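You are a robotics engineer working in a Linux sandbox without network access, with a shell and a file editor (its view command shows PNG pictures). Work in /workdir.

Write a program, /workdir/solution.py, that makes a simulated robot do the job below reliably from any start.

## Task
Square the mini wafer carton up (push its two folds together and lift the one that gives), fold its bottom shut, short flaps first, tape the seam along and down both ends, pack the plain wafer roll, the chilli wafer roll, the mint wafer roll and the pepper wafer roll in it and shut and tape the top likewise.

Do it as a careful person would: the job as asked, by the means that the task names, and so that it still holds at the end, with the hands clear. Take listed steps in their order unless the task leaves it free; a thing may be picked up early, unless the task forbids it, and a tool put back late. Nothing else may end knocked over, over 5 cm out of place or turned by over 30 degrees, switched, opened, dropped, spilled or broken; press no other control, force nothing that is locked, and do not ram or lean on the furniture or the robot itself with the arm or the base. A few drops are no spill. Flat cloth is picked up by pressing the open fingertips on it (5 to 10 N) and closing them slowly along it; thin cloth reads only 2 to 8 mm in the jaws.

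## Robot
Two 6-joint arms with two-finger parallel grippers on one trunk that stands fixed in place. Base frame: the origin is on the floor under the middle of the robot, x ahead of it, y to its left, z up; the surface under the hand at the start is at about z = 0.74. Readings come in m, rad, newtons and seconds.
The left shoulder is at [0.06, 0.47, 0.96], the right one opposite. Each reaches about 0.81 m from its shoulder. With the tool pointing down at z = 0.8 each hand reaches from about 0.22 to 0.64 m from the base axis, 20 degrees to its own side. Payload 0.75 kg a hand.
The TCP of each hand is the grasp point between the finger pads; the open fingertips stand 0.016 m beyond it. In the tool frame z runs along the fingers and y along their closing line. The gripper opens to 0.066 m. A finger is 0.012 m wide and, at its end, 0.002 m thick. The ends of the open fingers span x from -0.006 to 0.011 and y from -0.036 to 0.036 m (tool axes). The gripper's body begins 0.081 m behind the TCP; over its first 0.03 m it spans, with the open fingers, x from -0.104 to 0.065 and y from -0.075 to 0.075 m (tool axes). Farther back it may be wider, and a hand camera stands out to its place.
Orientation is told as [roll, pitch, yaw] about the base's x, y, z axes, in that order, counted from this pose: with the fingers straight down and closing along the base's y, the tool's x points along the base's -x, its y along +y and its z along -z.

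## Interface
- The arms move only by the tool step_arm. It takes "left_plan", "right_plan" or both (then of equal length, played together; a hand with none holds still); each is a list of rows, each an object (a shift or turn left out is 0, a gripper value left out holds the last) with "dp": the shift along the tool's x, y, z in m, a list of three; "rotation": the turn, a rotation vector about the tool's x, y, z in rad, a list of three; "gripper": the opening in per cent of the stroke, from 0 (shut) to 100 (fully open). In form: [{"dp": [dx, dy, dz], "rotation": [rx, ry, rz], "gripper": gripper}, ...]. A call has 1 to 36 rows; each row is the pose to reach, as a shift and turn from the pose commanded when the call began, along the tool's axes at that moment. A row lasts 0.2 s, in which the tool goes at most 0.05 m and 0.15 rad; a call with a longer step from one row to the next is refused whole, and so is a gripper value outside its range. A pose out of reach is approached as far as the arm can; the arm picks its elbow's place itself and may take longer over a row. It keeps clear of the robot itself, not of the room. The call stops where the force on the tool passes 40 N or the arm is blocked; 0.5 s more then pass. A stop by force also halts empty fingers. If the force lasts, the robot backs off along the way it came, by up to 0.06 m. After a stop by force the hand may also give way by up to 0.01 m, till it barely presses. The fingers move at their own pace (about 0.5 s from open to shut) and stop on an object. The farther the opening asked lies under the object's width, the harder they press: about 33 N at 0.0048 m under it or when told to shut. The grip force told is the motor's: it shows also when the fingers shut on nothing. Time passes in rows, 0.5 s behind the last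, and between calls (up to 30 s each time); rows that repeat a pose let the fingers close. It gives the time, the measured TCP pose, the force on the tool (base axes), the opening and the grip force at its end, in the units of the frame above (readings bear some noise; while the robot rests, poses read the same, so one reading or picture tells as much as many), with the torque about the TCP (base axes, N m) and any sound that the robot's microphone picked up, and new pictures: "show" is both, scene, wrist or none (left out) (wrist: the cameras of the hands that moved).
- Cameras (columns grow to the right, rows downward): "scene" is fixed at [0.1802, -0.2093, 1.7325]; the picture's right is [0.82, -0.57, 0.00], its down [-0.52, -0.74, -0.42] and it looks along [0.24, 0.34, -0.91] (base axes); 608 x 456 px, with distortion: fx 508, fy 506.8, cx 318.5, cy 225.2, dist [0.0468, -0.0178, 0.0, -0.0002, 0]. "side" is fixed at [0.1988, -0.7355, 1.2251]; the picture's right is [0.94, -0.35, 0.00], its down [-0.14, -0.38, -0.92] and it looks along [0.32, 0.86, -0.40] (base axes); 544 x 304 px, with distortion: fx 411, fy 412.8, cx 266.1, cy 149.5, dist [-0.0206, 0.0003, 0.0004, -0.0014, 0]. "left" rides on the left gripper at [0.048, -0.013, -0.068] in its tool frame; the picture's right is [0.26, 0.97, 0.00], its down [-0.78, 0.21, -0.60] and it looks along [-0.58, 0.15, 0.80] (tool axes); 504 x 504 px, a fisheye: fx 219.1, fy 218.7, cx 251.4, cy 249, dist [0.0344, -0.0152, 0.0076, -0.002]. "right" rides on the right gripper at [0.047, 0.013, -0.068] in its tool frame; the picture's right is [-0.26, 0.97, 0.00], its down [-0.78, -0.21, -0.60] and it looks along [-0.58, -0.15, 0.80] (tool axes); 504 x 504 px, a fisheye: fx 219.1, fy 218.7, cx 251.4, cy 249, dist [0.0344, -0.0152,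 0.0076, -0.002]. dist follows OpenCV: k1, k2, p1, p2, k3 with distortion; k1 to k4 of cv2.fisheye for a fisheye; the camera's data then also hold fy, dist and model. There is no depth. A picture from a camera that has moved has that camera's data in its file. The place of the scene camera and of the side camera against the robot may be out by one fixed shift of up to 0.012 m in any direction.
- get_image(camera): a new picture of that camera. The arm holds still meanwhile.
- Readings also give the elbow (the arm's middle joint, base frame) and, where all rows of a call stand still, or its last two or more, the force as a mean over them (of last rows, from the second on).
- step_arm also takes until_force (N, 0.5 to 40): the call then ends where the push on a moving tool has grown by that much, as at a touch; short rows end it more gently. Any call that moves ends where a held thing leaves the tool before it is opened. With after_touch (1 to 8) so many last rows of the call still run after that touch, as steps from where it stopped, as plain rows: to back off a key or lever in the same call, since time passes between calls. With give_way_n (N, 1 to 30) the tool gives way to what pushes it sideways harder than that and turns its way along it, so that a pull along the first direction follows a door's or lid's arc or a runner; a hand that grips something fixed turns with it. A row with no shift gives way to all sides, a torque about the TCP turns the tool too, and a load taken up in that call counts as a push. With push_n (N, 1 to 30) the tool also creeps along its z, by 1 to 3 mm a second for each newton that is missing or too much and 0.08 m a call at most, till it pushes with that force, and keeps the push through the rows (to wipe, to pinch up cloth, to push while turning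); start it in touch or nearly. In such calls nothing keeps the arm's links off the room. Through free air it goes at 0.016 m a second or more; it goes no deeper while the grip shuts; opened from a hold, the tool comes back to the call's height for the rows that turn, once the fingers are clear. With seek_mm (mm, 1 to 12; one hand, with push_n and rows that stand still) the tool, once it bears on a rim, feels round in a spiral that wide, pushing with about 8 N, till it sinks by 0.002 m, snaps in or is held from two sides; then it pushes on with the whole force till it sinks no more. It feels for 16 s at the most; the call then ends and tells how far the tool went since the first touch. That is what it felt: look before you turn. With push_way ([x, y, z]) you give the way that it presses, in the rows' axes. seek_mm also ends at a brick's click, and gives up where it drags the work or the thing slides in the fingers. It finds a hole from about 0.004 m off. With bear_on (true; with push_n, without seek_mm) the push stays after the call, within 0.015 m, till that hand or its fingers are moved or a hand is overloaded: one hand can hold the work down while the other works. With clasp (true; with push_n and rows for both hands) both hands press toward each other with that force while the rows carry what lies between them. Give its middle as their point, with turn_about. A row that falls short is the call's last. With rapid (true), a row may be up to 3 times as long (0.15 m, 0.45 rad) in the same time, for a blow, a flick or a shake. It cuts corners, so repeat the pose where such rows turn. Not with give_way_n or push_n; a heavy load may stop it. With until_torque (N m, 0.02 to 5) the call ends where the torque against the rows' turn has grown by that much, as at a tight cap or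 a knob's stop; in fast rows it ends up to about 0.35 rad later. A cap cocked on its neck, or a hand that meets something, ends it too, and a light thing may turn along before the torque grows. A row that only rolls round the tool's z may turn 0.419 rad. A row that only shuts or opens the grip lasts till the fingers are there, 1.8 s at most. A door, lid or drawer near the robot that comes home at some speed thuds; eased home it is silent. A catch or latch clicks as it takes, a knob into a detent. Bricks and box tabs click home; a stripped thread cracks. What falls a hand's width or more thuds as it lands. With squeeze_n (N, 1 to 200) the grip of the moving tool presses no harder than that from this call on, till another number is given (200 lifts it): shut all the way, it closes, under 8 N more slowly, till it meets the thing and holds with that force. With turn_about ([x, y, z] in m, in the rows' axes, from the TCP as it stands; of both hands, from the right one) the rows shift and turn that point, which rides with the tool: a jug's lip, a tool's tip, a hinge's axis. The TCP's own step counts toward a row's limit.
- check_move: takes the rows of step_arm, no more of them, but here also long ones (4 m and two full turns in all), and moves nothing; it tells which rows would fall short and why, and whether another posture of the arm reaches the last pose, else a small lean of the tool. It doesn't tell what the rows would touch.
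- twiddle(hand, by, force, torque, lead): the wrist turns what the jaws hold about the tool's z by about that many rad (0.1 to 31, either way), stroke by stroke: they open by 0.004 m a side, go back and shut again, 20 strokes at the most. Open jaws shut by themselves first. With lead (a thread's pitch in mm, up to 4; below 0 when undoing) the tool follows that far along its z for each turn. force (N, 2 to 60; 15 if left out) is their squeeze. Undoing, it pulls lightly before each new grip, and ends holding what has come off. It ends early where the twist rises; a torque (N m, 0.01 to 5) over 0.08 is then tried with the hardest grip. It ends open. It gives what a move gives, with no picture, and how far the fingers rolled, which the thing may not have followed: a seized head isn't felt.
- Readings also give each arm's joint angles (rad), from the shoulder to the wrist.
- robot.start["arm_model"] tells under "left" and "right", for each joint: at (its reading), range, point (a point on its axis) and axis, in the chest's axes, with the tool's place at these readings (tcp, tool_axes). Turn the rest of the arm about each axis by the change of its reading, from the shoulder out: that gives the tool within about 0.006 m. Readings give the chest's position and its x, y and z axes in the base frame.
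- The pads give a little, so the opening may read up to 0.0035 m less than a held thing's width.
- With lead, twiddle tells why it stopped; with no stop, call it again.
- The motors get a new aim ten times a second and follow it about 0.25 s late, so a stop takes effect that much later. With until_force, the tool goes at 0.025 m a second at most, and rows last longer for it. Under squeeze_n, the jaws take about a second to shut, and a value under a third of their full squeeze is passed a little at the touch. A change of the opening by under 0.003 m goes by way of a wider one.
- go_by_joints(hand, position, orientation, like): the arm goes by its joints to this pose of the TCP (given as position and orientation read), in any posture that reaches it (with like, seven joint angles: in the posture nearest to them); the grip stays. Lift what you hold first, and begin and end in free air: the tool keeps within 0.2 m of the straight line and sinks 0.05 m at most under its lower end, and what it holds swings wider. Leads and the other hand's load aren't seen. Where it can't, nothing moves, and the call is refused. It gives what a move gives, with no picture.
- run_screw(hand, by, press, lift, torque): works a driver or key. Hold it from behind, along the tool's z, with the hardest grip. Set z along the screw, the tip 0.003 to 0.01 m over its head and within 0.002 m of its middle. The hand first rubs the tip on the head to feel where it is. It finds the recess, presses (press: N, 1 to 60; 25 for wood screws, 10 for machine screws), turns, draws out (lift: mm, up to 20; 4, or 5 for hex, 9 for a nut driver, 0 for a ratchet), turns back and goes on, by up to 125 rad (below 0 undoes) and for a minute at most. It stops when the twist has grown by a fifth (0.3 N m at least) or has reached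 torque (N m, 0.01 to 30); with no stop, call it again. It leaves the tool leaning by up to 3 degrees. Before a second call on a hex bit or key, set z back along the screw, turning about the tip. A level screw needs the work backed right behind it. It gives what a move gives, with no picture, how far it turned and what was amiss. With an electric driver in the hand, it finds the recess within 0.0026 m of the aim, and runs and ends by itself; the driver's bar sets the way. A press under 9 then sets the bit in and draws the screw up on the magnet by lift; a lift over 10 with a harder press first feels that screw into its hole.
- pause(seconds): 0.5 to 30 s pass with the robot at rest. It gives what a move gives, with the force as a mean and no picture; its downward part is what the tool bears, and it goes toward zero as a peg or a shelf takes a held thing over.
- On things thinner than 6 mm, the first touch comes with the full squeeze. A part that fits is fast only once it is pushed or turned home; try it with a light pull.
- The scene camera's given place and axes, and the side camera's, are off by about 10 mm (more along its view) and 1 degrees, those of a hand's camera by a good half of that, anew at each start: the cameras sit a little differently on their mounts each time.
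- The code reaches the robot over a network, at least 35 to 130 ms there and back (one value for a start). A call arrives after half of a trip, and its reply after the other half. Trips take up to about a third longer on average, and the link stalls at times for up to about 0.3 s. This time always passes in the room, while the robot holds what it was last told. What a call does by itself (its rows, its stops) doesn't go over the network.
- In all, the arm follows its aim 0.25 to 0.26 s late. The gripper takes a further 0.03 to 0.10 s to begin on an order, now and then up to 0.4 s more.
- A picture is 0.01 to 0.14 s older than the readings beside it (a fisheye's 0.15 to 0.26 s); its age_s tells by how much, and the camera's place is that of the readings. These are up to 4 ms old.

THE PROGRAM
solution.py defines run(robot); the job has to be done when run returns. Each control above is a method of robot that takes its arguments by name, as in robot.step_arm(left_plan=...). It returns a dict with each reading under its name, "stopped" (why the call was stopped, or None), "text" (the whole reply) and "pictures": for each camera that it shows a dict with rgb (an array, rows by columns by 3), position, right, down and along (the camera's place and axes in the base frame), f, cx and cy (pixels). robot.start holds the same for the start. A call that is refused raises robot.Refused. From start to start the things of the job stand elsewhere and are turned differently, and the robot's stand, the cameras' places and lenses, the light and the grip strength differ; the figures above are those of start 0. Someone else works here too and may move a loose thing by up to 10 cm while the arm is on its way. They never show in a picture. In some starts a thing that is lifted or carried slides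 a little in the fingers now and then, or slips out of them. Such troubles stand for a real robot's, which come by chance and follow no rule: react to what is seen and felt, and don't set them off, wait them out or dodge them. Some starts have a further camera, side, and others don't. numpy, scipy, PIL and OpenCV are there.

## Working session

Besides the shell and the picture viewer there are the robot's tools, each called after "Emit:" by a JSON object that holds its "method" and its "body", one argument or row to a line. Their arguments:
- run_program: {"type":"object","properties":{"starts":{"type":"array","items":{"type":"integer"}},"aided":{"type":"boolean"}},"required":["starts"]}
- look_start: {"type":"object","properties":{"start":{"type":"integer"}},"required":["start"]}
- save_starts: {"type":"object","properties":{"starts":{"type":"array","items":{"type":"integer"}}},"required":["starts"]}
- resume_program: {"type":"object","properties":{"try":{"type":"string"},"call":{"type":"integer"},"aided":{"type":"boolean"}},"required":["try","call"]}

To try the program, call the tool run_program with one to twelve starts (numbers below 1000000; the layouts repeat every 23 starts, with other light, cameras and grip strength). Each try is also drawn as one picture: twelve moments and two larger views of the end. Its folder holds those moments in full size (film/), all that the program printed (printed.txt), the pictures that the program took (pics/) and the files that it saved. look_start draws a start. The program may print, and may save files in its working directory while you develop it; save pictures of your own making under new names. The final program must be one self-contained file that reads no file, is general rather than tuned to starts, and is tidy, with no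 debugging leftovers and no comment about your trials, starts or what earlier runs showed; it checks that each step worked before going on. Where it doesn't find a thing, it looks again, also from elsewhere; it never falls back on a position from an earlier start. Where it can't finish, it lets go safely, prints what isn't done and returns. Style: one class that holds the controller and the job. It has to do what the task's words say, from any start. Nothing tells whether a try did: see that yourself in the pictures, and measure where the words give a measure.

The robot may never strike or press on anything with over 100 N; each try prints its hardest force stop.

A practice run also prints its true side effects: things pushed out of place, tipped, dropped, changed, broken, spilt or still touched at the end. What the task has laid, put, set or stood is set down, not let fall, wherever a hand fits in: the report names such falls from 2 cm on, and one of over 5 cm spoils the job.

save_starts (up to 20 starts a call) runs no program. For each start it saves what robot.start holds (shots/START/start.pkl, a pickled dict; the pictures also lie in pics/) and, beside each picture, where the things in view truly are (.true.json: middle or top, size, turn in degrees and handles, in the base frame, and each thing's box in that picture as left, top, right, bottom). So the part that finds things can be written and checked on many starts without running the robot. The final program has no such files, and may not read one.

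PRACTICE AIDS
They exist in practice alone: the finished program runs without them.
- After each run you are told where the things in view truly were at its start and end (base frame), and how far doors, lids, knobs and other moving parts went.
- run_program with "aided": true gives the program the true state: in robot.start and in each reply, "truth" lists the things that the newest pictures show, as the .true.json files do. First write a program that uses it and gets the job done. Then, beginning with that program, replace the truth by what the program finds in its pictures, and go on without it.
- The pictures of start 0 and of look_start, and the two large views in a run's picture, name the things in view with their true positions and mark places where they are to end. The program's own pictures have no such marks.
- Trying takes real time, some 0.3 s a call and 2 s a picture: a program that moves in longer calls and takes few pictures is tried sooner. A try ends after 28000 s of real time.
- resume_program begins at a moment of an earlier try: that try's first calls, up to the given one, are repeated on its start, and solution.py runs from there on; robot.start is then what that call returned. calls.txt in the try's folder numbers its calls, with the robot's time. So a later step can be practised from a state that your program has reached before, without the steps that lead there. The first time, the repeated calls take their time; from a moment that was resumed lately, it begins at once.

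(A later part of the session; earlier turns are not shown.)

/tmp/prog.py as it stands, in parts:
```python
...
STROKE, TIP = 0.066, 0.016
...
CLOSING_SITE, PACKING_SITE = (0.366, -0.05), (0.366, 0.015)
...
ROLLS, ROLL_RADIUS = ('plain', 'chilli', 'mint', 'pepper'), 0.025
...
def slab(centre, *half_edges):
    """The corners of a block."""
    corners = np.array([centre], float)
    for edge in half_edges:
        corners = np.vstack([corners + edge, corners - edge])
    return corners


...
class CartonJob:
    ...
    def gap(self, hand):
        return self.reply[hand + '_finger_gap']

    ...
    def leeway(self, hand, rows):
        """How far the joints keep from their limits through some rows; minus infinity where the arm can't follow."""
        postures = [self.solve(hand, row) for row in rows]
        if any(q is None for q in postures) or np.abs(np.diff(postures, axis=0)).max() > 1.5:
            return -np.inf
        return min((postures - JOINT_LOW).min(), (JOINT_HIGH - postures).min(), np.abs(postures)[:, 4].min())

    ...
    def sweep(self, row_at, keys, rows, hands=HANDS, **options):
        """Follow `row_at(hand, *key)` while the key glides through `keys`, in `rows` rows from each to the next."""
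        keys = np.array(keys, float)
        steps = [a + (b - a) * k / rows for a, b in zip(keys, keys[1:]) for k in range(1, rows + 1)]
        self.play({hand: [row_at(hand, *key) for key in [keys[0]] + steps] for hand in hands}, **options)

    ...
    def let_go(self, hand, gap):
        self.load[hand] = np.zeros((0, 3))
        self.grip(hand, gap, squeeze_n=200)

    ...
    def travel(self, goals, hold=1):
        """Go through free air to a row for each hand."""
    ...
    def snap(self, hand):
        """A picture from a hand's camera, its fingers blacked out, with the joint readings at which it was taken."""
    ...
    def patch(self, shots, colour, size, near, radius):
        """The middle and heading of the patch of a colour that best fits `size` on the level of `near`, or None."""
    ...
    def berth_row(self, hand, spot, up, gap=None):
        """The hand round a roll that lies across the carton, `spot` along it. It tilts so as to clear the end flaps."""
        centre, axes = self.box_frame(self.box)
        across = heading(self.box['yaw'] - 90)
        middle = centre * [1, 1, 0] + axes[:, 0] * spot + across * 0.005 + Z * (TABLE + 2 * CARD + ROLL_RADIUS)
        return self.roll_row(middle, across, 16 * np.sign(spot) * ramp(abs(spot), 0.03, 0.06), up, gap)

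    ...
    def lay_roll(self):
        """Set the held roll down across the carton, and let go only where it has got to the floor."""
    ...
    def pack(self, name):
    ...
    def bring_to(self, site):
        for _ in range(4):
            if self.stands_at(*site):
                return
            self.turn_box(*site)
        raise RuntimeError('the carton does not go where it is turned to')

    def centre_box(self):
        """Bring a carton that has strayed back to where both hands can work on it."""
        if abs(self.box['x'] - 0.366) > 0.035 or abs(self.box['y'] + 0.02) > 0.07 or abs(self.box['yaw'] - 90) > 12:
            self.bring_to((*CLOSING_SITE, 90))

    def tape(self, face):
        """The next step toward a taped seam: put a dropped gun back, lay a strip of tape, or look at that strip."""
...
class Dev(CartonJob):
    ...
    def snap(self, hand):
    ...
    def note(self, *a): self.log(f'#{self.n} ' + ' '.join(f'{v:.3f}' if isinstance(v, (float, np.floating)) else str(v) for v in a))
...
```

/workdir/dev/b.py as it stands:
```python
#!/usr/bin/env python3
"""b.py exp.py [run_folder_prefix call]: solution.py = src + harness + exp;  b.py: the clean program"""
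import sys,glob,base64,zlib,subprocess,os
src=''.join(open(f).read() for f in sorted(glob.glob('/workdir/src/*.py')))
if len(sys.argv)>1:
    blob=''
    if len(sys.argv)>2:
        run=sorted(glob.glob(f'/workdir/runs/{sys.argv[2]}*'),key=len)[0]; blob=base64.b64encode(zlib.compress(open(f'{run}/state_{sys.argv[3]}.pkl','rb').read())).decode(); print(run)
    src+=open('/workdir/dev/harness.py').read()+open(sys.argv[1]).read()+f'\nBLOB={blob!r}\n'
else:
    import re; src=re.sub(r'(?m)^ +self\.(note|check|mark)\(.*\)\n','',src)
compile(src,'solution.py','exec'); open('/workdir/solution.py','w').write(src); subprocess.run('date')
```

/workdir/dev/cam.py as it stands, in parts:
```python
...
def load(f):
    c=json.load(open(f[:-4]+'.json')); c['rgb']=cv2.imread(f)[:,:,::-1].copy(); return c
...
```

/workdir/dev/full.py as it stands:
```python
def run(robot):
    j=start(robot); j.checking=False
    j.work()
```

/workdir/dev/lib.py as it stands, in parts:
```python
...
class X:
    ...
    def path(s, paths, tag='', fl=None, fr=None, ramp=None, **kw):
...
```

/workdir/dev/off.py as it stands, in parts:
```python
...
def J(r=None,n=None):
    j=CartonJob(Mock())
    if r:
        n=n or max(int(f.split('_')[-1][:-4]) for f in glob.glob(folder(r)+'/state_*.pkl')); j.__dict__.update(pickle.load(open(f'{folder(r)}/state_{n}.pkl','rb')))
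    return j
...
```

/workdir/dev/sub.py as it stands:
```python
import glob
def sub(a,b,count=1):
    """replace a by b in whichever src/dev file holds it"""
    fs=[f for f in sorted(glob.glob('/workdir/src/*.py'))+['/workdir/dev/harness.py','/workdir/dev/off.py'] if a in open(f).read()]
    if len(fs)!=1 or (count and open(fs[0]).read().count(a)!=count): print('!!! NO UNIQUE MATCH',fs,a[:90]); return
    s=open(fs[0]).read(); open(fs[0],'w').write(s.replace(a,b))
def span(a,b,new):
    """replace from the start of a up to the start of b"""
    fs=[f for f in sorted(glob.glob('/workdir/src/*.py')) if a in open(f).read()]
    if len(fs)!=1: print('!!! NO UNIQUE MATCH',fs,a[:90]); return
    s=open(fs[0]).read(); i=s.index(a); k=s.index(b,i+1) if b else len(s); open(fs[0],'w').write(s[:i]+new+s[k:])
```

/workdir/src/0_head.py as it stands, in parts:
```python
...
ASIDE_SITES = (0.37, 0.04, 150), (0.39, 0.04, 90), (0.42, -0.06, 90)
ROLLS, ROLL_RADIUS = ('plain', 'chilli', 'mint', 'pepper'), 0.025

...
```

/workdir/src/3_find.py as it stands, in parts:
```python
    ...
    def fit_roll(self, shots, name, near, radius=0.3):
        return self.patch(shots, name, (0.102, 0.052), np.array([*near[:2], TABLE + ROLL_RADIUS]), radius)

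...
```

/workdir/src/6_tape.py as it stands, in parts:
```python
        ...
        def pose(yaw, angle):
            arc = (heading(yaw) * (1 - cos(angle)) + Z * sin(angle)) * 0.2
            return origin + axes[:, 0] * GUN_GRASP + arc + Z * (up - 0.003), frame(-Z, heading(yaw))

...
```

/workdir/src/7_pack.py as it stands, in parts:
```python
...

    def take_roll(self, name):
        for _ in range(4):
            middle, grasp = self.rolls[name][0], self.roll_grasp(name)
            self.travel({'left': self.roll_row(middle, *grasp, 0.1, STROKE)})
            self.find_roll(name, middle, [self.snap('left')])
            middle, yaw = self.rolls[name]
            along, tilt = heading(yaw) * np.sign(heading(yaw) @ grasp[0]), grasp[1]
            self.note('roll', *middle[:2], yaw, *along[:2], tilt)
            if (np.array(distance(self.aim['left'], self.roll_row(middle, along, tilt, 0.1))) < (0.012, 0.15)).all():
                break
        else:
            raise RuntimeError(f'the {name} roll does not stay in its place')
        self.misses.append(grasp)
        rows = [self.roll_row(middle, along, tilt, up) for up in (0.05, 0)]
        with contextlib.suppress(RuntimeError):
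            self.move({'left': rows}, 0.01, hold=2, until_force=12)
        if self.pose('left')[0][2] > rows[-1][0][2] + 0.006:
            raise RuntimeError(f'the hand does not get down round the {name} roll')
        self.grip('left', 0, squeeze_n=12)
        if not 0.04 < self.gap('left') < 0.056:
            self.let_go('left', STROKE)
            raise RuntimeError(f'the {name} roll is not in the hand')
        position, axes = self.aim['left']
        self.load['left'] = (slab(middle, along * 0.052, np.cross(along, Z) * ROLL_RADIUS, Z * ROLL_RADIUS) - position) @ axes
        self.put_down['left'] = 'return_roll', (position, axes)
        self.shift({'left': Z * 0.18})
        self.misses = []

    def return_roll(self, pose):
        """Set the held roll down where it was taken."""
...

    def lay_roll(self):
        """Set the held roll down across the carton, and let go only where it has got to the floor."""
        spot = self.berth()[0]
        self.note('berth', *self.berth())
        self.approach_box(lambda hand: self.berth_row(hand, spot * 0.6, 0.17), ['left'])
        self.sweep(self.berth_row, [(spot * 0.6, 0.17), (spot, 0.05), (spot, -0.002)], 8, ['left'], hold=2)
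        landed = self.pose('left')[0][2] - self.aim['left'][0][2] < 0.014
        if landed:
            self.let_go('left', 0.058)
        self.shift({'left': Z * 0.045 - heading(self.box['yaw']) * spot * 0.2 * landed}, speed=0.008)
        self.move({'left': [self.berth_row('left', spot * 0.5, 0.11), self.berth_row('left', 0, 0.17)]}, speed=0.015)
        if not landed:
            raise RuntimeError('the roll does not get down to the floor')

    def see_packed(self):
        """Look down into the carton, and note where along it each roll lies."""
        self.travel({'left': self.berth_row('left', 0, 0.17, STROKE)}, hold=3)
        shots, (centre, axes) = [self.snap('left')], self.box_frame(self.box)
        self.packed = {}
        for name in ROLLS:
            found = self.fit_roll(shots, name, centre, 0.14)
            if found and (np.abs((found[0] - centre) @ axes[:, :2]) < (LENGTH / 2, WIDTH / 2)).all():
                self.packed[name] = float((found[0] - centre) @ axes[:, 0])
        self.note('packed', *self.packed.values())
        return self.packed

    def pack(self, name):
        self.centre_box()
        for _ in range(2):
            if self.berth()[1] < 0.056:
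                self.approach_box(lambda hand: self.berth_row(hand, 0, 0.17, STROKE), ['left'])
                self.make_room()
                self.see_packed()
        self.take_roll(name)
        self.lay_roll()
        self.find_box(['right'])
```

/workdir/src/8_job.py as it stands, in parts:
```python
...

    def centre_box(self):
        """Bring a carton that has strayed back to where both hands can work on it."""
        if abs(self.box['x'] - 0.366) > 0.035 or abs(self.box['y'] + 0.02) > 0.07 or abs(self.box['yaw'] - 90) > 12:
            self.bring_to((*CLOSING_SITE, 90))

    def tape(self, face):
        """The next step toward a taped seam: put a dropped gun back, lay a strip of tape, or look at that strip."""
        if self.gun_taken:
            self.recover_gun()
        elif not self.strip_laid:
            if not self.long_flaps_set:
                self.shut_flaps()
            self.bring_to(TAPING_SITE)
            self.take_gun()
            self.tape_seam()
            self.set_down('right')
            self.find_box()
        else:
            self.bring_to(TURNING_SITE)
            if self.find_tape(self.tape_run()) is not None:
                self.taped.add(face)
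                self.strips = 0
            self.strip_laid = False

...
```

View /workdir/runs/108_start49/film.png

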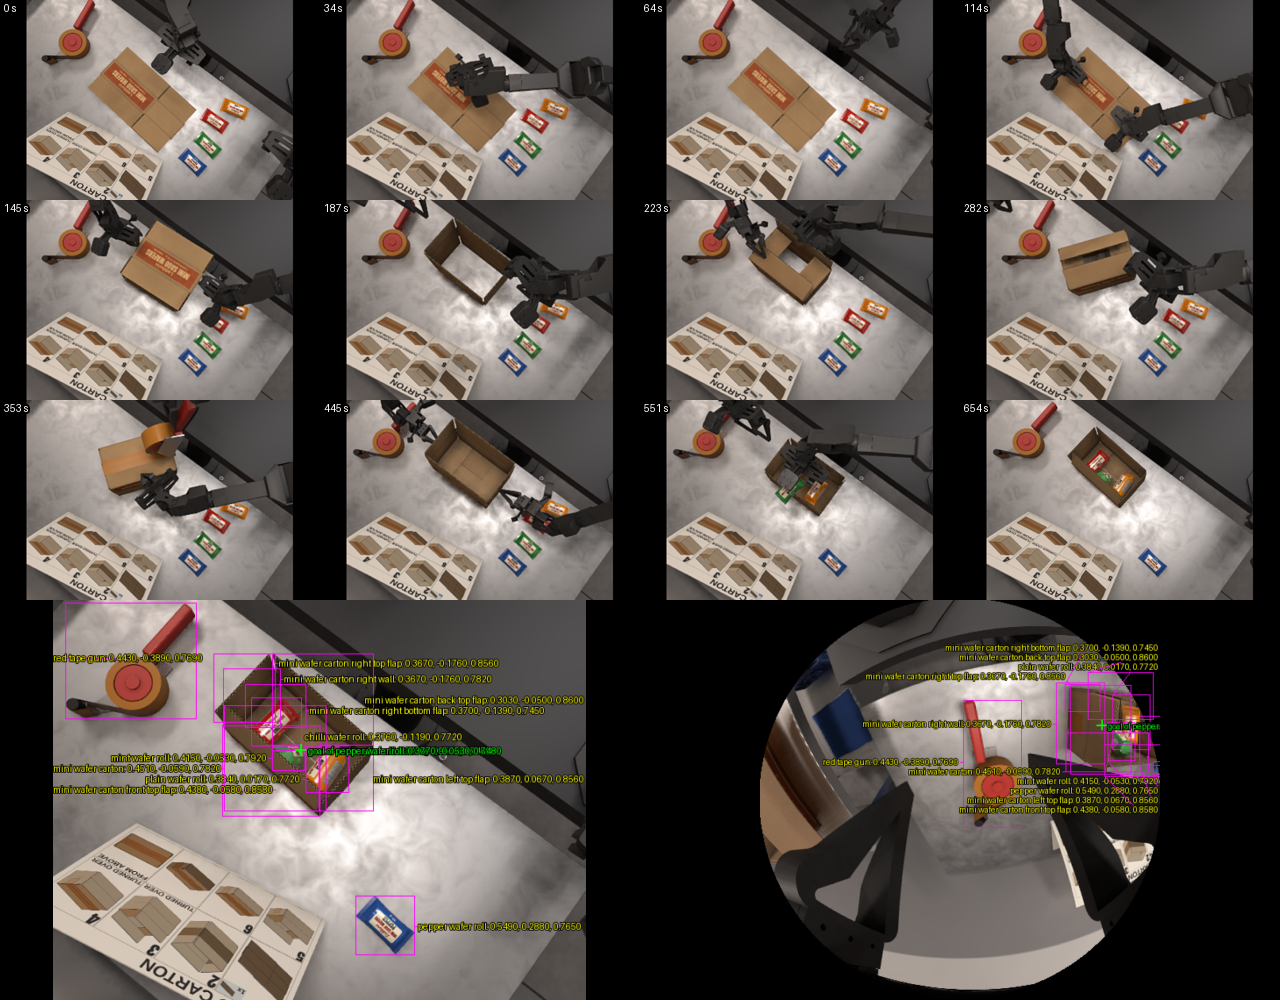

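```bash
cd /workdir; sed -n 236,262p runs/108_start49/calls.txt; ls runs/108_start49/pics/*.png | tail -32 | xargs -n1 basename | tr '\n' ' '; ls runs/108_start49/film; cat dev/m.py; cat dev/off.py
```

```text
236 517.5 s get_image
237 522.1 s step_arm
238 524.5 s step_arm
239 526.4 s step_arm
240 529.2 s step_arm
241 530.2 s step_arm
242 530.2 s get_image
243 531.7 s step_arm
244 531.8 s get_image
245 533.2 s step_arm
246 533.3 s get_image
247 533.4 s check_move
248 537.0 s step_arm
249 537.0 s get_image
250 542.8 s step_arm
251 545.1 s step_arm
252 547.5 s step_arm
253 550.7 s step_arm
254 550.7 s get_image
255 555.8 s step_arm
256 557.4 s step_arm
257 559.3 s step_arm
258 562.1 s step_arm
259 563.1 s step_arm
260 563.1 s get_image
261 564.7 s step_arm
262 564.7 s get_image
245_left.png 249_left.png 254_right.png 261_right.png 263_left.png 265_left.png 268_left.png 273_right.png 280_right.png 282_left.png 284_left.png 287_left.png 293_right.png 299_right.png 301_left.png 304_left.png 306_left.png 308_left.png 310_left.png 312_left.png 316_left.png 318_left.png 326_left.png 327_right.png 335_left.png 336_right.png 345_left.png 346_right.png 354_left.png 355_right.png 363_left.png 364_right.png 00_0s.png
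01_34s.png
02_64s.png
03_114s.png
04_145s.png
05_187s.png
06_223s.png
07_282s.png
08_353s.png
09_445s.png
10_551s.png
11_654s.png
#!/usr/bin/env python3
"""m.py out cols scale file[:x0,y0,x1,y1] ..."""
import sys,cv2,numpy as np,os
out,cols,sc=sys.argv[1],int(sys.argv[2]),float(sys.argv[3]); ims=[]
for a in sys.argv[4:]:
    f,_,c=a.partition(':'); im=cv2.imread(f)
    if c: x0,y0,x1,y1=map(int,c.split(',')); im=im[y0:y1,x0:x1]
    im=cv2.resize(im,None,fx=sc,fy=sc,interpolation=cv2.INTER_CUBIC if sc>1 else cv2.INTER_AREA)
    cv2.putText(im,os.path.basename(f)[:-4],(4,16),0,0.5,(0,255,255),1); ims.append(im)
h=max(i.shape[0] for i in ims);w=max(i.shape[1] for i in ims); rows=(len(ims)+cols-1)//cols
M=np.zeros((rows*h,cols*w,3),np.uint8)
for k,i in enumerate(ims): M[(k//cols)*h:(k//cols)*h+i.shape[0],(k%cols)*w:(k%cols)*w+i.shape[1]]=i
cv2.imwrite(out,M)
"""offline use of the program: J(run, call) gives the job with its saved state and a mock robot"""
import glob,pickle,os,numpy as np,cv2
src=''.join(open(f).read() for f in sorted(glob.glob('/workdir/src/*.py')))+open('/workdir/dev/harness.py').read()
open('/tmp/prog.py','w').write(src); exec(compile(src,'/tmp/prog.py','exec'))
def folder(r): return sorted(glob.glob(f'/workdir/runs/{r}*'),key=len)[0]
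def shot(r,n):
    s=pickle.load(open(f'{folder(r)}/shot_{n}.pkl','rb')); s['rgb']=cv2.imdecode(s['rgb'],1); return s
def shotlist(r): return sorted(int(f.split('_')[-1][:-4]) for f in glob.glob(folder(r)+'/shot_*.pkl'))
class Mock:
    class Refused(Exception): pass
    def __init__(s): s.start=pickle.load(open('/workdir/shots/15/start.pkl','rb')); s.rows=0
    def step_arm(s,**k): s.rows+=len(k.get('left_plan',k.get('right_plan',[]))); return s.start
    go_by_joints=pause=step_arm
    def get_image(s,camera): return s.start
def J(r=None,n=None):
    j=CartonJob(Mock())
    if r:
        n=n or max(int(f.split('_')[-1][:-4]) for f in glob.glob(folder(r)+'/state_*.pkl')); j.__dict__.update(pickle.load(open(f'{folder(r)}/state_{n}.pkl','rb')))
    return j
def sheet(ims,cols,out='/tmp/a.png',size=None):
    if size: ims=[cv2.resize(i,(size,size*i.shape[0]//i.shape[1]),interpolation=cv2.INTER_AREA) for i in ims]
    h=max(i.shape[0] for i in ims); w=max(i.shape[1] for i in ims); M=np.zeros((-(-len(ims)//cols)*h,cols*w,3),np.uint8)
    for k,i in enumerate(ims): M[k//cols*h:k//cols*h+i.shape[0],k%cols*w:k%cols*w+i.shape[1]]=i[:,:,::-1]
    cv2.imwrite(out,M)
def dry(r,n):
    j=J(r,n); j.check=j.note=lambda *a:0; j.mark=lambda *a:print('ok',a,j.robot.rows)
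    j.find_tape=lambda *r:len(r)-1; j.outcomes=getattr(j,'outcomes',[]); j.taped=j.taped or set()
    def fb(hands=HANDS): j.box=(j.outcomes or [j.box])[0]; j.outcomes=[]; j.look([h for h in hands if not len(j.load[h])],j.box_frame(j.box)[0],0.34,35,0)
    j.find_box=fb; j.snap=lambda h:0; j.approach_box=lambda f,hands=HANDS: j.travel({h:f(h) for h in hands}); j.pose=lambda h: j.aim[h]
    j.fit=lambda shots,parts,guess,*a:(guess,1.0); j.gap=lambda h:0.022 if h=='right' else 0.048; j.truth=lambda *a:{}; j.see_packed=lambda: j.packed.update({len(j.packed):[0.06,-0.06,0.026,-0.026][len(j.packed)]}); j.snap=lambda h:{'q':j.joints[h],'hand':h}
    j.search=lambda hand,name,finder,near,shots=(): (shots or j.look([hand],near,0.25,10), j.gun if 'gun' in name else j.rolls[name.split()[0]])[1]
    return j
def overlay(j,s,parts,scale=1.5,crop=None):
    im=cv2.resize(s['rgb'],None,fx=scale,fy=scale,interpolation=cv2.INTER_CUBIC); allp=[]
    for P,c in parts:
        E=[(a,b) for a in range(8) for b in range(a) if bin(a^b).count('1')==1] if len(P)==8 else [(i,(i+1)%len(P)) for i in range(len(P))]
        for a,b in E:
            u,v=j.pixels(s,P[a]+np.linspace(0,1,8)[:,None]*(P[b]-P[a])); q=(np.c_[u,v]+0.5)*scale-0.5; allp.append(q)
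            cv2.polylines(im,[np.round(q*16).astype(np.int32)],False,(0,255,0),1,cv2.LINE_AA,4)
    q=np.vstack(allp); lo=np.clip(q.min(0)-25,0,None).astype(int); hi=(q.max(0)+25).astype(int)
    return im[lo[1]:hi[1],lo[0]:hi[0]]
def classes(j,s,centre,radius,colours=('card',),n=400):
    place=j.camera(s)[0]; ax=frame(centre-place,np.cross(centre-place,Z)); f=n/2*np.linalg.norm(centre-place)/radius; st=ax[:,:2].T/f
    g=j.grid(place+ax[:,2]-st.sum(0)*n/2,*st,n,n); sh,k=j.shares(s,g,colours)
    c=np.zeros((n,n,3)); c[...,:len(colours)]=sh*255; c[k==0]=(0,0,160)
    return c.astype(np.uint8)
```

```bash
cd /workdir/runs/108_start49; python ../../dev/m.py /tmp/a.png 3 1 pics/268_left.png pics/287_left.png pics/293_right.png pics/273_right.png pics/301_left.png film/10_551s.png
```

```text
(no output)
```

View /tmp/a.png

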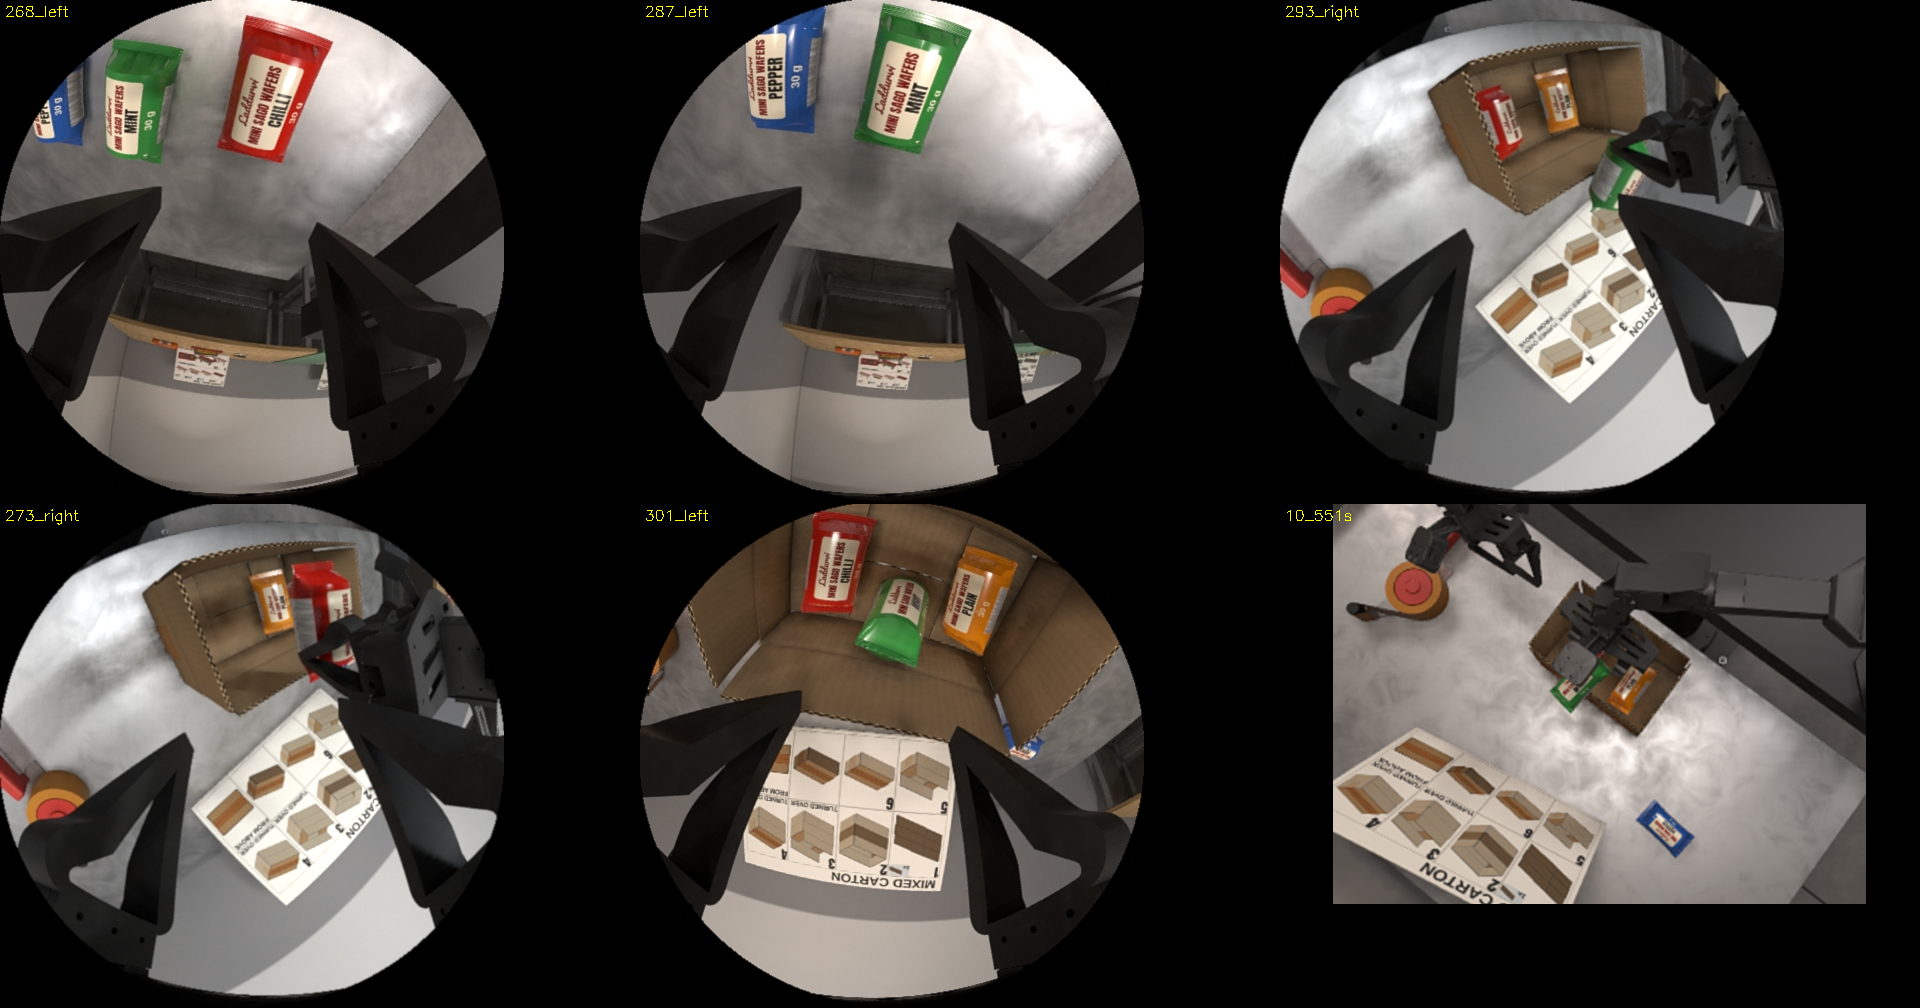

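```bash
cd /workdir; PYTHONPATH=dev python - <<'E'
from off import *
j=J('107_start25',230)
print(j.box)
for yaw in (80,85,90,95,100):
  print('yaw',yaw)
  for x in (0.33,0.35,0.366,0.385,0.40):
    out=f'{x}: '
    for y in np.arange(-0.06,0.111,0.015):
        j.box={**j.box,'x':x,'y':y,'yaw':yaw}
        L=min(j.leeway('left',[j.berth_row('left',0,0.17),j.berth_row('left',s*0.6,0.17),j.berth_row('left',s,0.05),j.berth_row('left',s,0)]) for s in (-0.06,0,0.06))
        out+=f' {y:.3f}:{L:.2f}'
    print(out)
E
```

```text
Traceback (most recent call last):
  File "<stdin>", line 1, in <module>
  File "/workdir/dev/off.py", line 2, in <module>
    import glob,pickle,os,numpy as np,cv2
ModuleNotFoundError: No module named 'cv2'
```

```bash
cd /workdir; echo $PYTHONPATH; cat > /tmp/t.py <<'E'
import sys; sys.path.insert(0,'/workdir/dev')
from off import *
j=J('107_start25',230)
print(j.box)
for yaw in (80,90,100):
  print('yaw',yaw)
  for x in (0.33,0.35,0.366,0.385,0.40):
    out=f'{x}: '
    for y in np.arange(-0.06,0.111,0.015):
        j.box={**j.box,'x':x,'y':y,'yaw':yaw}
        L=min(j.leeway('left',[j.berth_row('left',0,0.17),j.berth_row('left',s*0.6,0.17),j.berth_row('left',s,0.05),j.berth_row('left',s,0)]) for s in (-0.06,0,0.06))
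        out+=f' {y:.3f}:{L:.2f}'
    print(out)
E
python /tmp/t.py
```

```text
{'x': np.float64(0.3721347460932864), 'y': np.float64(0.015771323037111772), 'z': 0.7828, 'yaw': np.float64(90.20219688099857), 'roll': 90, 'shear': np.float64(89.41137080521071), 'lower': 90, 'near': 0, 'far': 0, 'left': 0, 'right': 0}
yaw 80
0.33:  -0.060:-inf -0.045:0.21 -0.030:0.28 -0.015:0.33 0.000:0.38 0.015:0.42 0.030:0.46 0.045:0.46 0.060:0.42 0.075:0.39 0.090:0.35 0.105:0.32
0.35:  -0.060:-inf -0.045:-inf -0.030:0.25 -0.015:0.30 0.000:0.35 0.015:0.39 0.030:0.43 0.045:0.47 0.060:0.44 0.075:0.41 0.090:0.37 0.105:0.34
0.366:  -0.060:-inf -0.045:-inf -0.030:-inf -0.015:0.27 0.000:0.32 0.015:0.36 0.030:0.41 0.045:0.44 0.060:0.46 0.075:0.43 0.090:0.39 0.105:0.36
0.385:  -0.060:-inf -0.045:-inf -0.030:-inf -0.015:0.23 0.000:0.29 0.015:0.33 0.030:0.37 0.045:0.41 0.060:0.45 0.075:0.45 0.090:0.42 0.105:0.39
0.4:  -0.060:-inf -0.045:-inf -0.030:-inf -0.015:-inf 0.000:0.25 0.015:0.30 0.030:0.35 0.045:0.39 0.060:0.42 0.075:0.46 0.090:0.44 0.105:0.41
yaw 90
0.33:  -0.060:-inf -0.045:-inf -0.030:0.26 -0.015:0.31 0.000:0.35 0.015:0.40 0.030:0.44 0.045:0.48 0.060:0.48 0.075:0.44 0.090:0.41 0.105:0.38
0.35:  -0.060:-inf -0.045:-inf -0.030:-inf -0.015:0.27 0.000:0.32 0.015:0.37 0.030:0.41 0.045:0.45 0.060:0.48 0.075:0.46 0.090:0.42 0.105:0.39
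0.366:  -0.060:-inf -0.045:-inf -0.030:-inf -0.015:0.24 0.000:0.30 0.015:0.34 0.030:0.39 0.045:0.42 0.060:0.46 0.075:0.48 0.090:0.44 0.105:0.41
0.385:  -0.060:-inf -0.045:-inf -0.030:-inf -0.015:-inf 0.000:0.26 0.015:0.31 0.030:0.35 0.045:0.39 0.060:0.43 0.075:0.47 0.090:0.46 0.105:0.43
0.4:  -0.060:-inf -0.045:-inf -0.030:-inf -0.015:-inf 0.000:0.20 0.015:0.28 0.030:0.32 0.045:0.37 0.060:0.41 0.075:0.44 0.090:0.47 0.105:0.45
yaw 100
0.33:  -0.060:-inf -0.045:-inf -0.030:-inf -0.015:0.28 0.000:0.33 0.015:0.38 0.030:0.42 0.045:0.46 0.060:0.49 0.075:0.52 0.090:0.48 0.105:0.45
0.35:  -0.060:-inf -0.045:-inf -0.030:-inf -0.015:0.25 0.000:0.30 0.015:0.35 0.030:0.39 0.045:0.43 0.060:0.47 0.075:0.50 0.090:0.49 0.105:0.46
0.366:  -0.060:-inf -0.045:-inf -0.030:-inf -0.015:-inf 0.000:0.27 0.015:0.32 0.030:0.36 0.045:0.40 0.060:0.44 0.075:0.48 0.090:0.51 0.105:0.47
0.385:  -0.060:-inf -0.045:-inf -0.030:-inf -0.015:-inf 0.000:0.18 0.015:0.28 0.030:0.33 0.045:0.37 0.060:0.41 0.075:0.45 0.090:0.48 0.105:0.49
0.4:  -0.060:-inf -0.045:-inf -0.030:-inf -0.015:-inf 0.000:-inf 0.015:0.25 0.030:0.30 0.045:0.34 0.060:0.38 0.075:0.42 0.090:0.46 0.105:0.49
```

```bash
cd /workdir; cat > /tmp/e.py <<'E'
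import sys; sys.path.insert(0,'/workdir/dev')
from sub import *
span("    def centre_box(self):","    def tape(self, face):",'''    def centre_box(self, site=CLOSING_SITE, least_y=-0.09):
        """Bring a carton that has strayed out of the hands' reach back to a site."""
        if abs(self.box['x'] - site[0]) > 0.035 or not least_y < self.box['y'] < 0.05 or abs(self.box['yaw'] - 90) > 12:
            self.bring_to((*site, 90))

''')
sub('''        self.travel({'left': self.berth_row('left', 0, 0.17, STROKE)}, hold=3)
''','''        self.centre_box(PACKING_SITE, 0)
        self.travel({'left': self.berth_row('left', 0, 0.17, STROKE)}, hold=3)
''')
sub('''    def pack(self, name):
        self.centre_box()
''','''    def pack(self, name):
''')
sub('''        if not 0.04 < self.gap('left') < 0.056:
            self.let_go('left', STROKE)
            raise RuntimeError(f'the {name} roll is not in the hand')
        position, axes = self.aim['left']
        self.load['left'] = (slab(middle, along * 0.052, np.cross(along, Z) * ROLL_RADIUS, Z * ROLL_RADIUS) - position) @ axes
        self.put_down['left'] = 'return_roll', (position, axes)
''','''        position, axes = self.aim['left']
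        self.load['left'] = slab(middle - position, along * 0.052, np.cross(along, Z) * ROLL_RADIUS, Z * ROLL_RADIUS) @ axes
        if not self.roll_sits(name):
            self.let_go('left', STROKE)
            raise RuntimeError(f'the {name} roll is not well between the fingers')
        self.put_down['left'] = 'return_roll', (position, axes)
''')
sub('''    def take_roll(self, name):
''','''    def roll_sits(self, name):
        """Whether a roll is felt and seen in the left hand as it was aimed at, so that its ends will clear the flaps."""
        position, axes = self.pose('left')
        middle = position + axes @ self.load['left'].mean(axis=0)
        found = 0.04 < self.gap('left') < 0.056 and self.patch([self.snap('left')], name, ROLL_SIZE, middle, 0.14)
        self.note('sits', name, found and (found[0] - middle) @ axes, self.gap('left'))
        return bool(found) and np.linalg.norm(found[0] - middle) < 0.013 or True

    def take_roll(self, name):
''')
sub("ROLLS, ROLL_RADIUS = ('plain', 'chilli', 'mint', 'pepper'), 0.025","ROLLS, ROLL_SIZE, ROLL_RADIUS = ('plain', 'chilli', 'mint', 'pepper'), (0.102, 0.052), 0.025")
sub("name, (0.102, 0.052), np.array","name, ROLL_SIZE, np.array")
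sub("    def lay_roll(self):","    def lay_roll(self, name):")
sub("        self.lay_roll()\n","        self.lay_roll(name)\n")
sub('''        self.sweep(self.berth_row, [(spot * 0.6, 0.17), (spot, 0.05)''','''        if not self.roll_sits(name):
            raise RuntimeError(f'the {name} roll has slid in the fingers')
        self.sweep(self.berth_row, [(spot * 0.6, 0.17), (spot, 0.05)''')
E
python /tmp/e.py; python dev/b.py dev/full.py
```

```text
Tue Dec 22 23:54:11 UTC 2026
```

Emit:
{"method": "run_program", "body": {
  "starts": [49,51,62],
  "aided": true
}}

```text
start 49: the program ran to its end; ended at 860 s after 405 calls; force stops 0; side effects: none; picture: runs/109_start49/film.png
truly, at the start (base frame, m): mini wafer carton middle [0.481, 0.055, 0.742], turned -95.0 degrees; plain wafer roll middle [0.289, 0.295, 0.765], turned -76.0 degrees; mini wafer carton inside top [0.447, 0.059, 0.816], turned -95.0 degrees; chilli wafer roll middle [0.374, 0.261, 0.765], turned -87.0 degrees; mint wafer roll middle [0.463, 0.295, 0.765], turned -96.0 degrees; pepper wafer roll middle [0.549, 0.288, 0.765], turned -95.0 degrees; mini wafer carton front bottom flap middle [0.404, 0.062, 0.742], turned to 0.0 degrees (shut 90.0, open 0.0); mini wafer carton back bottom flap middle [0.391, -0.082, 0.751], turned to 0.0 degrees (shut 90.0, open 0.0); mini wafer carton left bottom flap middle [0.412, 0.109, 0.748], turned to 0.0 degrees (shut 90.0, open 0.0); mini wafer carton right bottom flap middle [0.391, -0.13, 0.744], turned to -0.0 degrees (shut 90.0, open 0.0); mini wafer carton back wall middle [0.468, -0.089, 0.751], turned to 178.0 degrees (shut 90.0, open 0.0); mini wafer carton left wall middle [0.485, 0.103, 0.748], turned to 2.0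 degrees (shut 90.0, open 0.0); mini wafer carton right wall middle [0.464, -0.136, 0.744], turned to 2.0 degrees (shut 90.0, open 0.0); mini wafer carton front top flap middle [0.558, 0.049, 0.742], turned to 0.0 degrees (shut 90.0, open 0.0); mini wafer carton back top flap middle [0.545, -0.096, 0.751], turned to 0.0 degrees (shut 90.0, open 0.0); mini wafer carton left top flap middle [0.559, 0.096, 0.748], turned to 0.0 degrees (shut 90.0, open 0.0)
truly, at the end (base frame, m): mini wafer carton middle [0.455, -0.034, 0.782], turned -90.0 degrees; plain wafer roll middle [0.385, 0.056, 0.772], turned -176.0 degrees; mini wafer carton inside top [0.381, -0.033, 0.748], turned -90.0 degrees; chilli wafer roll middle [0.384, -0.129, 0.772], turned -179.0 degrees; mint wafer roll middle [0.38, 0.001, 0.769], turned -179.0 degrees; pepper wafer roll middle [0.383, -0.061, 0.769], turned -179.0 degrees; red tape gun middle [0.442, -0.388, 0.769], turned -2.0 degrees; mini wafer carton right wall middle [0.38, -0.157, 0.782], turned to 88.4 degrees (shut 90.0, open 0.0); mini wafer carton right top flap middle [0.379, -0.12, 0.819], turned to 89.9 degrees (shut 90.0, open 0.0); mini wafer carton right bottom flap middle [0.379, -0.12, 0.745], turned to 89.7 degrees (shut 90.0, open 0.0); mini wafer carton left wall middle [0.381, 0.087, 0.782], turned to 88.4 degrees (shut 90.0, open 0.0); mini wafer carton back top flap middle [0.343, -0.037, 0.823], turned to 90.0 degrees (shut 90.0, open 0.0); mini wafer carton left top flap middle [0.382, 0.05, 0.819], turned to 89.9 degrees (shut 90.0, open 0.0)
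truly, parts that move: mini wafer carton front bottom flap turns from 90 (shut) to 0 (open) degrees: 0 at the start, -1.1 to 90.3 on the way, 90 at the end; mini wafer carton back bottom flap turns from 90 (shut) to 0 (open) degrees: 0 at the start, -0.9 to 90.3 on the way, 90 at the end; mini wafer carton left bottom flap turns from 90 (shut) to 0 (open) degrees: 0 at the start, 0 to 106.9 on the way, 89.7 at the end; mini wafer carton right bottom flap turns from 90 (shut) to 0 (open) degrees: -0 at the start, -0 to 106.2 on the way, 89.7 at the end; mini wafer carton back wall turns from 90 (shut) to 0 (open) degrees: 178 at the start, 45.8 to 178 on the way, 91.6 at the end; mini wafer carton left wall turns from 90 (shut) to 0 (open) degrees: 2 at the start, 2 to 134.2 on the way, 88.4 at the end; mini wafer carton right wall turns from 90 (shut) to 0 (open) degrees: 2 at the start, 2 to 134.2 on the way, 88.4 at the end; mini wafer carton front top flap turns from 90 (shut) to 0 (open) degrees: 0 at the start, -1 to 90.3 on the way, 90.3 at the end
The carton is packed and taped.

start 51: the program ran to its end; ended at 934 s after 449 calls; force stops 0; side effects: none; picture: runs/109_start51/film.png
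truly, at the start (base frame, m): mini wafer carton middle [0.28, 0.056, 0.742], turned -79.0 degrees; plain wafer roll middle [0.25, 0.296, 0.765], turned -82.0 degrees; mini wafer carton inside top [0.246, 0.049, 0.816], turned -79.0 degrees; chilli wafer roll middle [0.336, 0.269, 0.765], turned -85.0 degrees; mint wafer roll middle [0.425, 0.275, 0.765], turned -80.0 degrees; pepper wafer roll middle [0.524, 0.305, 0.765], turned -82.0 degrees; mini wafer carton left wall middle [0.27, 0.102, 0.748], turned to 2.0 degrees (shut 90.0, open 0.0); mini wafer carton front top flap middle [0.356, 0.071, 0.742], turned to 0.0 degrees (shut 90.0, open 0.0); mini wafer carton front bottom flap middle [0.204, 0.04, 0.742], turned to 0.0 degrees (shut 90.0, open 0.0); mini wafer carton left top flap middle [0.343, 0.117, 0.748], turned to 0.0 degrees (shut 90.0, open 0.0); mini wafer carton left bottom flap middle [0.198, 0.088, 0.748], turned to 0.0 degrees (shut 90.0, open 0.0); mini wafer carton back wall middle [0.308, -0.087, 0.751], turned to 178.0 degrees (shut 90.0, open 0.0); mini wafer carton back top flap middle [0.385, -0.071, 0.751], turned to 0.0 degrees (shut 90.0, open 0.0); mini wafer carton back bottom flap middle [0.232, -0.102, 0.751], turned to 0.0 degrees (shut 90.0, open 0.0); red tape gun middle [0.384, -0.376, 0.769], turned 10.0 degrees
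truly, at the end (base frame, m): mini wafer carton middle [0.449, -0.03, 0.782], turned -87.0 degrees; plain wafer roll middle [0.371, 0.057, 0.772], turned -176.0 degrees; mini wafer carton inside top [0.375, -0.034, 0.748], turned -87.0 degrees; chilli wafer roll middle [0.386, -0.128, 0.772], turned -177.0 degrees; mint wafer roll middle [0.378, -0.002, 0.769], turned -177.0 degrees; pepper wafer roll middle [0.381, -0.061, 0.769], turned -176.0 degrees; red tape gun middle [0.395, -0.38, 0.769], turned 5.0 degrees; mini wafer carton right wall middle [0.38, -0.155, 0.782], turned to 89.8 degrees (shut 90.0, open 0.0); mini wafer carton right top flap middle [0.378, -0.119, 0.819], turned to 89.9 degrees (shut 90.0, open 0.0); mini wafer carton left wall middle [0.369, 0.088, 0.782], turned to 89.8 degrees (shut 90.0, open 0.0); mini wafer carton back top flap middle [0.337, -0.036, 0.823], turned to 90.0 degrees (shut 90.0, open 0.0); mini wafer carton left top flap middle [0.371, 0.051, 0.819], turned to 89.9 degrees (shut 90.0, open 0.0)
truly, parts that move: mini wafer carton left wall turns from 90 (shut) to 0 (open) degrees: 2 at the start, 2 to 135 on the way, 89.8 at the end; mini wafer carton front top flap turns from 90 (shut) to 0 (open) degrees: 0 at the start, -1.2 to 90.3 on the way, 90.3 at the end; mini wafer carton front bottom flap turns from 90 (shut) to 0 (open) degrees: 0 at the start, 0 to 90.3 on the way, 90 at the end; mini wafer carton left top flap turns from 90 (shut) to 0 (open) degrees: 0 at the start, 0 to 107 on the way, 89.9 at the end; mini wafer carton left bottom flap turns from 90 (shut) to 0 (open) degrees: 0 at the start, 0 to 107.1 on the way, 89.7 at the end; mini wafer carton back wall turns from 90 (shut) to 0 (open) degrees: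 178 at the start, 45 to 178 on the way, 90.2 at the end; mini wafer carton back top flap turns from 90 (shut) to 0 (open) degrees: 0 at the start, -1.9 to 90.3 on the way, 90 at the end; mini wafer carton back bottom flap turns from 90 (shut) to 0 (open) degrees: 0 at the start, 0 to 90.3 on the way, 90 at the end
#97 shut_flaps |r 407,-128,910 e=0,0,0 F=2,0,6 g=38/0  STOP stopped in row 15 (right hand): the held thing left the tool; the comm
Trouble while trying to fold the long bottom flaps: stopped in row 15 (right hand): the held thing left the tool; the commanded pose is now the measured one.
The carton is packed and taped.

start 62: the program ran to its end; ended at 931 s after 440 calls; force stops 0; side effects: none; picture: runs/109_start62/film.png
truly, at the start (base frame, m): mini wafer carton middle [0.365, 0.032, 0.742], turned -90.0 degrees; plain wafer roll middle [0.25, 0.27, 0.765], turned -88.0 degrees; mini wafer carton inside top [0.33, 0.032, 0.816], turned -90.0 degrees; chilli wafer roll middle [0.336, 0.262, 0.765], turned -93.0 degrees; mint wafer roll middle [0.422, 0.27, 0.765], turned -89.0 degrees; pepper wafer roll middle [0.508, 0.262, 0.765], turned -92.0 degrees; mini wafer carton front bottom flap middle [0.287, 0.032, 0.742], turned to 0.0 degrees (shut 90.0, open 0.0); mini wafer carton left bottom flap middle [0.291, 0.08, 0.748], turned to 0.0 degrees (shut 90.0, open 0.0); mini wafer carton left wall middle [0.365, 0.08, 0.748], turned to 2.0 degrees (shut 90.0, open 0.0); mini wafer carton back bottom flap middle [0.287, -0.112, 0.751], turned to 0.0 degrees (shut 90.0, open 0.0); mini wafer carton back wall middle [0.365, -0.112, 0.751], turned to 178.0 degrees (shut 90.0, open 0.0); mini wafer carton front top flap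 middle [0.443, 0.032, 0.742], turned to 0.0 degrees (shut 90.0, open 0.0); mini wafer carton left top flap middle [0.439, 0.08, 0.748], turned to 0.0 degrees (shut 90.0, open 0.0); mini wafer carton back top flap middle [0.443, -0.112, 0.751], turned to 0.0 degrees (shut 90.0, open 0.0); red tape gun middle [0.384, -0.376, 0.769], turned 10.0 degrees
truly, at the end (base frame, m): mini wafer carton middle [0.449, -0.032, 0.782], turned -88.0 degrees; plain wafer roll middle [0.375, 0.059, 0.772], turned -177.0 degrees; mini wafer carton inside top [0.375, -0.034, 0.748], turned -88.0 degrees; chilli wafer roll middle [0.38, -0.126, 0.772], turned 179.0 degrees; mint wafer roll middle [0.378, -0.072, 0.769], turned -177.0 degrees; pepper wafer roll middle [0.374, -0.009, 0.769], turned -177.0 degrees; red tape gun middle [0.397, -0.384, 0.769], turned 4.0 degrees; mini wafer carton right wall middle [0.379, -0.157, 0.782], turned to 89.1 degrees (shut 90.0, open 0.0); mini wafer carton right top flap middle [0.377, -0.12, 0.819], turned to 89.9 degrees (shut 90.0, open 0.0); mini wafer carton left wall middle [0.371, 0.086, 0.782], turned to 89.1 degrees (shut 90.0, open 0.0); mini wafer carton left top flap middle [0.372, 0.05, 0.819], turned to 89.9 degrees (shut 90.0, open 0.0); mini wafer carton back top flap middle [0.337, -0.038, 0.823], turned to 90.0 degrees (shut 90.0, open 0.0)
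truly, parts that move: mini wafer carton front bottom flap turns from 90 (shut) to 0 (open) degrees: 0 at the start, 0 to 90.3 on the way, 90 at the end; mini wafer carton left bottom flap turns from 90 (shut) to 0 (open) degrees: 0 at the start, 0 to 106.8 on the way, 89.7 at the end; mini wafer carton left wall turns from 90 (shut) to 0 (open) degrees: 2 at the start, 2 to 135 on the way, 89.1 at the end; mini wafer carton back bottom flap turns from 90 (shut) to 0 (open) degrees: 0 at the start, 0 to 90.3 on the way, 90 at the end; mini wafer carton back wall turns from 90 (shut) to 0 (open) degrees: 178 at the start, 45 to 178 on the way, 90.9 at the end; mini wafer carton front top flap turns from 90 (shut) to 0 (open) degrees: 0 at the start, -1.2 to 90.3 on the way, 90.3 at the end; mini wafer carton left top flap turns from 90 (shut) to 0 (open) degrees: 0 at the start, 0 to 106.9 on the way, 89.9 at the end; mini wafer carton back top flap turns from 90 (shut) to 0 (open) degrees: 0 at the start, -1.2 to 90.3 on the way, 90 at the end
#258 travel |l 438,146,925 e=0,0,0 F=3,-3,0 g=34/0 heard: thud STOP stopped in row 9 (left hand): the held thing left the tool; the comman
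Trouble while trying to pack the mint roll: stopped in row 9 (left hand): the held thing left the tool; the commanded pose is now the measured one.
The carton is packed and taped.
```

```bash
cd /workdir; grep -h "sits" runs/109*/notes.txt; grep -E "^#(25[0-9]|26[0-9]|27[0-9]) " runs/109_start62/notes.txt | cut -c1-150; grep -E "first|along|last|short |rips|bare" runs/109_start62/notes.txt runs/109_start51/notes.txt| grep -v "box" | cut -c1-150
```

```text
#217 sits plain None 0.049
#221 sits plain None 0.049
#237 sits chilli None 0.048
#241 sits chilli None 0.048
#257 sits mint None 0.048
#261 sits mint None 0.048
#284 sits pepper None 0.048
#288 sits pepper None 0.048
#237 sits plain None 0.048
#241 sits plain None 0.048
#257 sits chilli None 0.048
#261 sits chilli None 0.048
#276 sits mint False 0.001
#279 sits mint False 0.001
#296 sits mint None 0.048
#300 sits mint None 0.048
#323 sits pepper None 0.048
#327 sits pepper None 0.048
#216 sits plain None 0.048
#220 sits plain None 0.048
#236 sits chilli None 0.048
#240 sits chilli None 0.048
#256 sits mint None 0.048
#287 sits mint [-0.0092 -0.0061  0.0066] 0.048
#291 sits mint None 0.048
#314 sits pepper None 0.049
#318 sits pepper None 0.049
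#250 packed 0.061 -0.056
#253 roll 0.426 0.269 91.245 -0.022 1.000 0
#256 sits mint None 0.048
#257 berth 0.002 0.058
#271 box 371,5 yaw 88 roll 90 sh 90 fl 0,0,0,0 fit 0.95 || wall 89 bot 90/?/90/90 top -1/1/1/0 c=367,6,782 yaw -92 tilt 90
#273 packed 0.057 -0.059
#278 roll 0.508 0.073 80.838 0.159 0.987 0
runs/109_start62/notes.txt:== fold the short bottom flaps #91 t=206
runs/109_start62/notes.txt:#144 first 6 [1]
runs/109_start62/notes.txt:#154 along 6
runs/109_start62/notes.txt:#159 short -0.004
runs/109_start62/notes.txt:#159 last 0 [1] 0.023 0.061
runs/109_start62/notes.txt:#161 rips snap 1 (0.2086, -0.02, 38)
runs/109_start62/notes.txt:#186 bare [[]]
runs/109_start62/notes.txt:#189 bare [[], [[-4.0, 124.0, -132.0], [4.0, -124.0, -132.0]]]
runs/109_start62/notes.txt:#205 bare [[[-0.0, 124.0, -25.0], [0.0, -124.0, -25.0]], []]
runs/109_start62/notes.txt:== fold the short top flaps #335 t=687
runs/109_start62/notes.txt:#389 first 9 [2]
runs/109_start62/notes.txt:#399 along 6
runs/109_start62/notes.txt:#406 short 0.000
runs/109_start62/notes.txt:#407 last 1 [2] 0.025 0.007
runs/109_start62/notes.txt:#409 rips snap 1 (0.2086, -0.02, 38)
runs/109_start62/notes.txt:#434 bare [[]]
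runs/109_start51/notes.txt:== fold the short bottom flaps #91 t=200
runs/109_start51/notes.txt:#162 first 9 [1]
runs/109_start51/notes.txt:#172 along 6
runs/109_start51/notes.txt:#179 short 0.002
runs/109_start51/notes.txt:#180 last 1 [2] 0.024 0.061
runs/109_start51/notes.txt:#182 rips snap 1 (0.2086, -0.02, 38)
runs/109_start51/notes.txt:#207 bare [[]]
runs/109_start51/notes.txt:#210 bare [[], [[-2.0, 124.0, -132.0], [2.0, -124.0, -132.0]]]
runs/109_start51/notes.txt:#226 bare [[[-3.0, 124.0, -25.0], [3.0, -124.0, -25.0]], []]
runs/109_start51/notes.txt:== fold the short top flaps #344 t=696
runs/109_start51/notes.txt:#398 first 9 [2]
runs/109_start51/notes.txt:#408 along 7
runs/109_start51/notes.txt:#415 short 0.004
runs/109_start51/notes.txt:#416 last 1 [2] 0.024 0.020
runs/109_start51/notes.txt:#418 rips snap 1 (0.2086, -0.02, 38)
runs/109_start51/notes.txt:#443 bare [[]]
```

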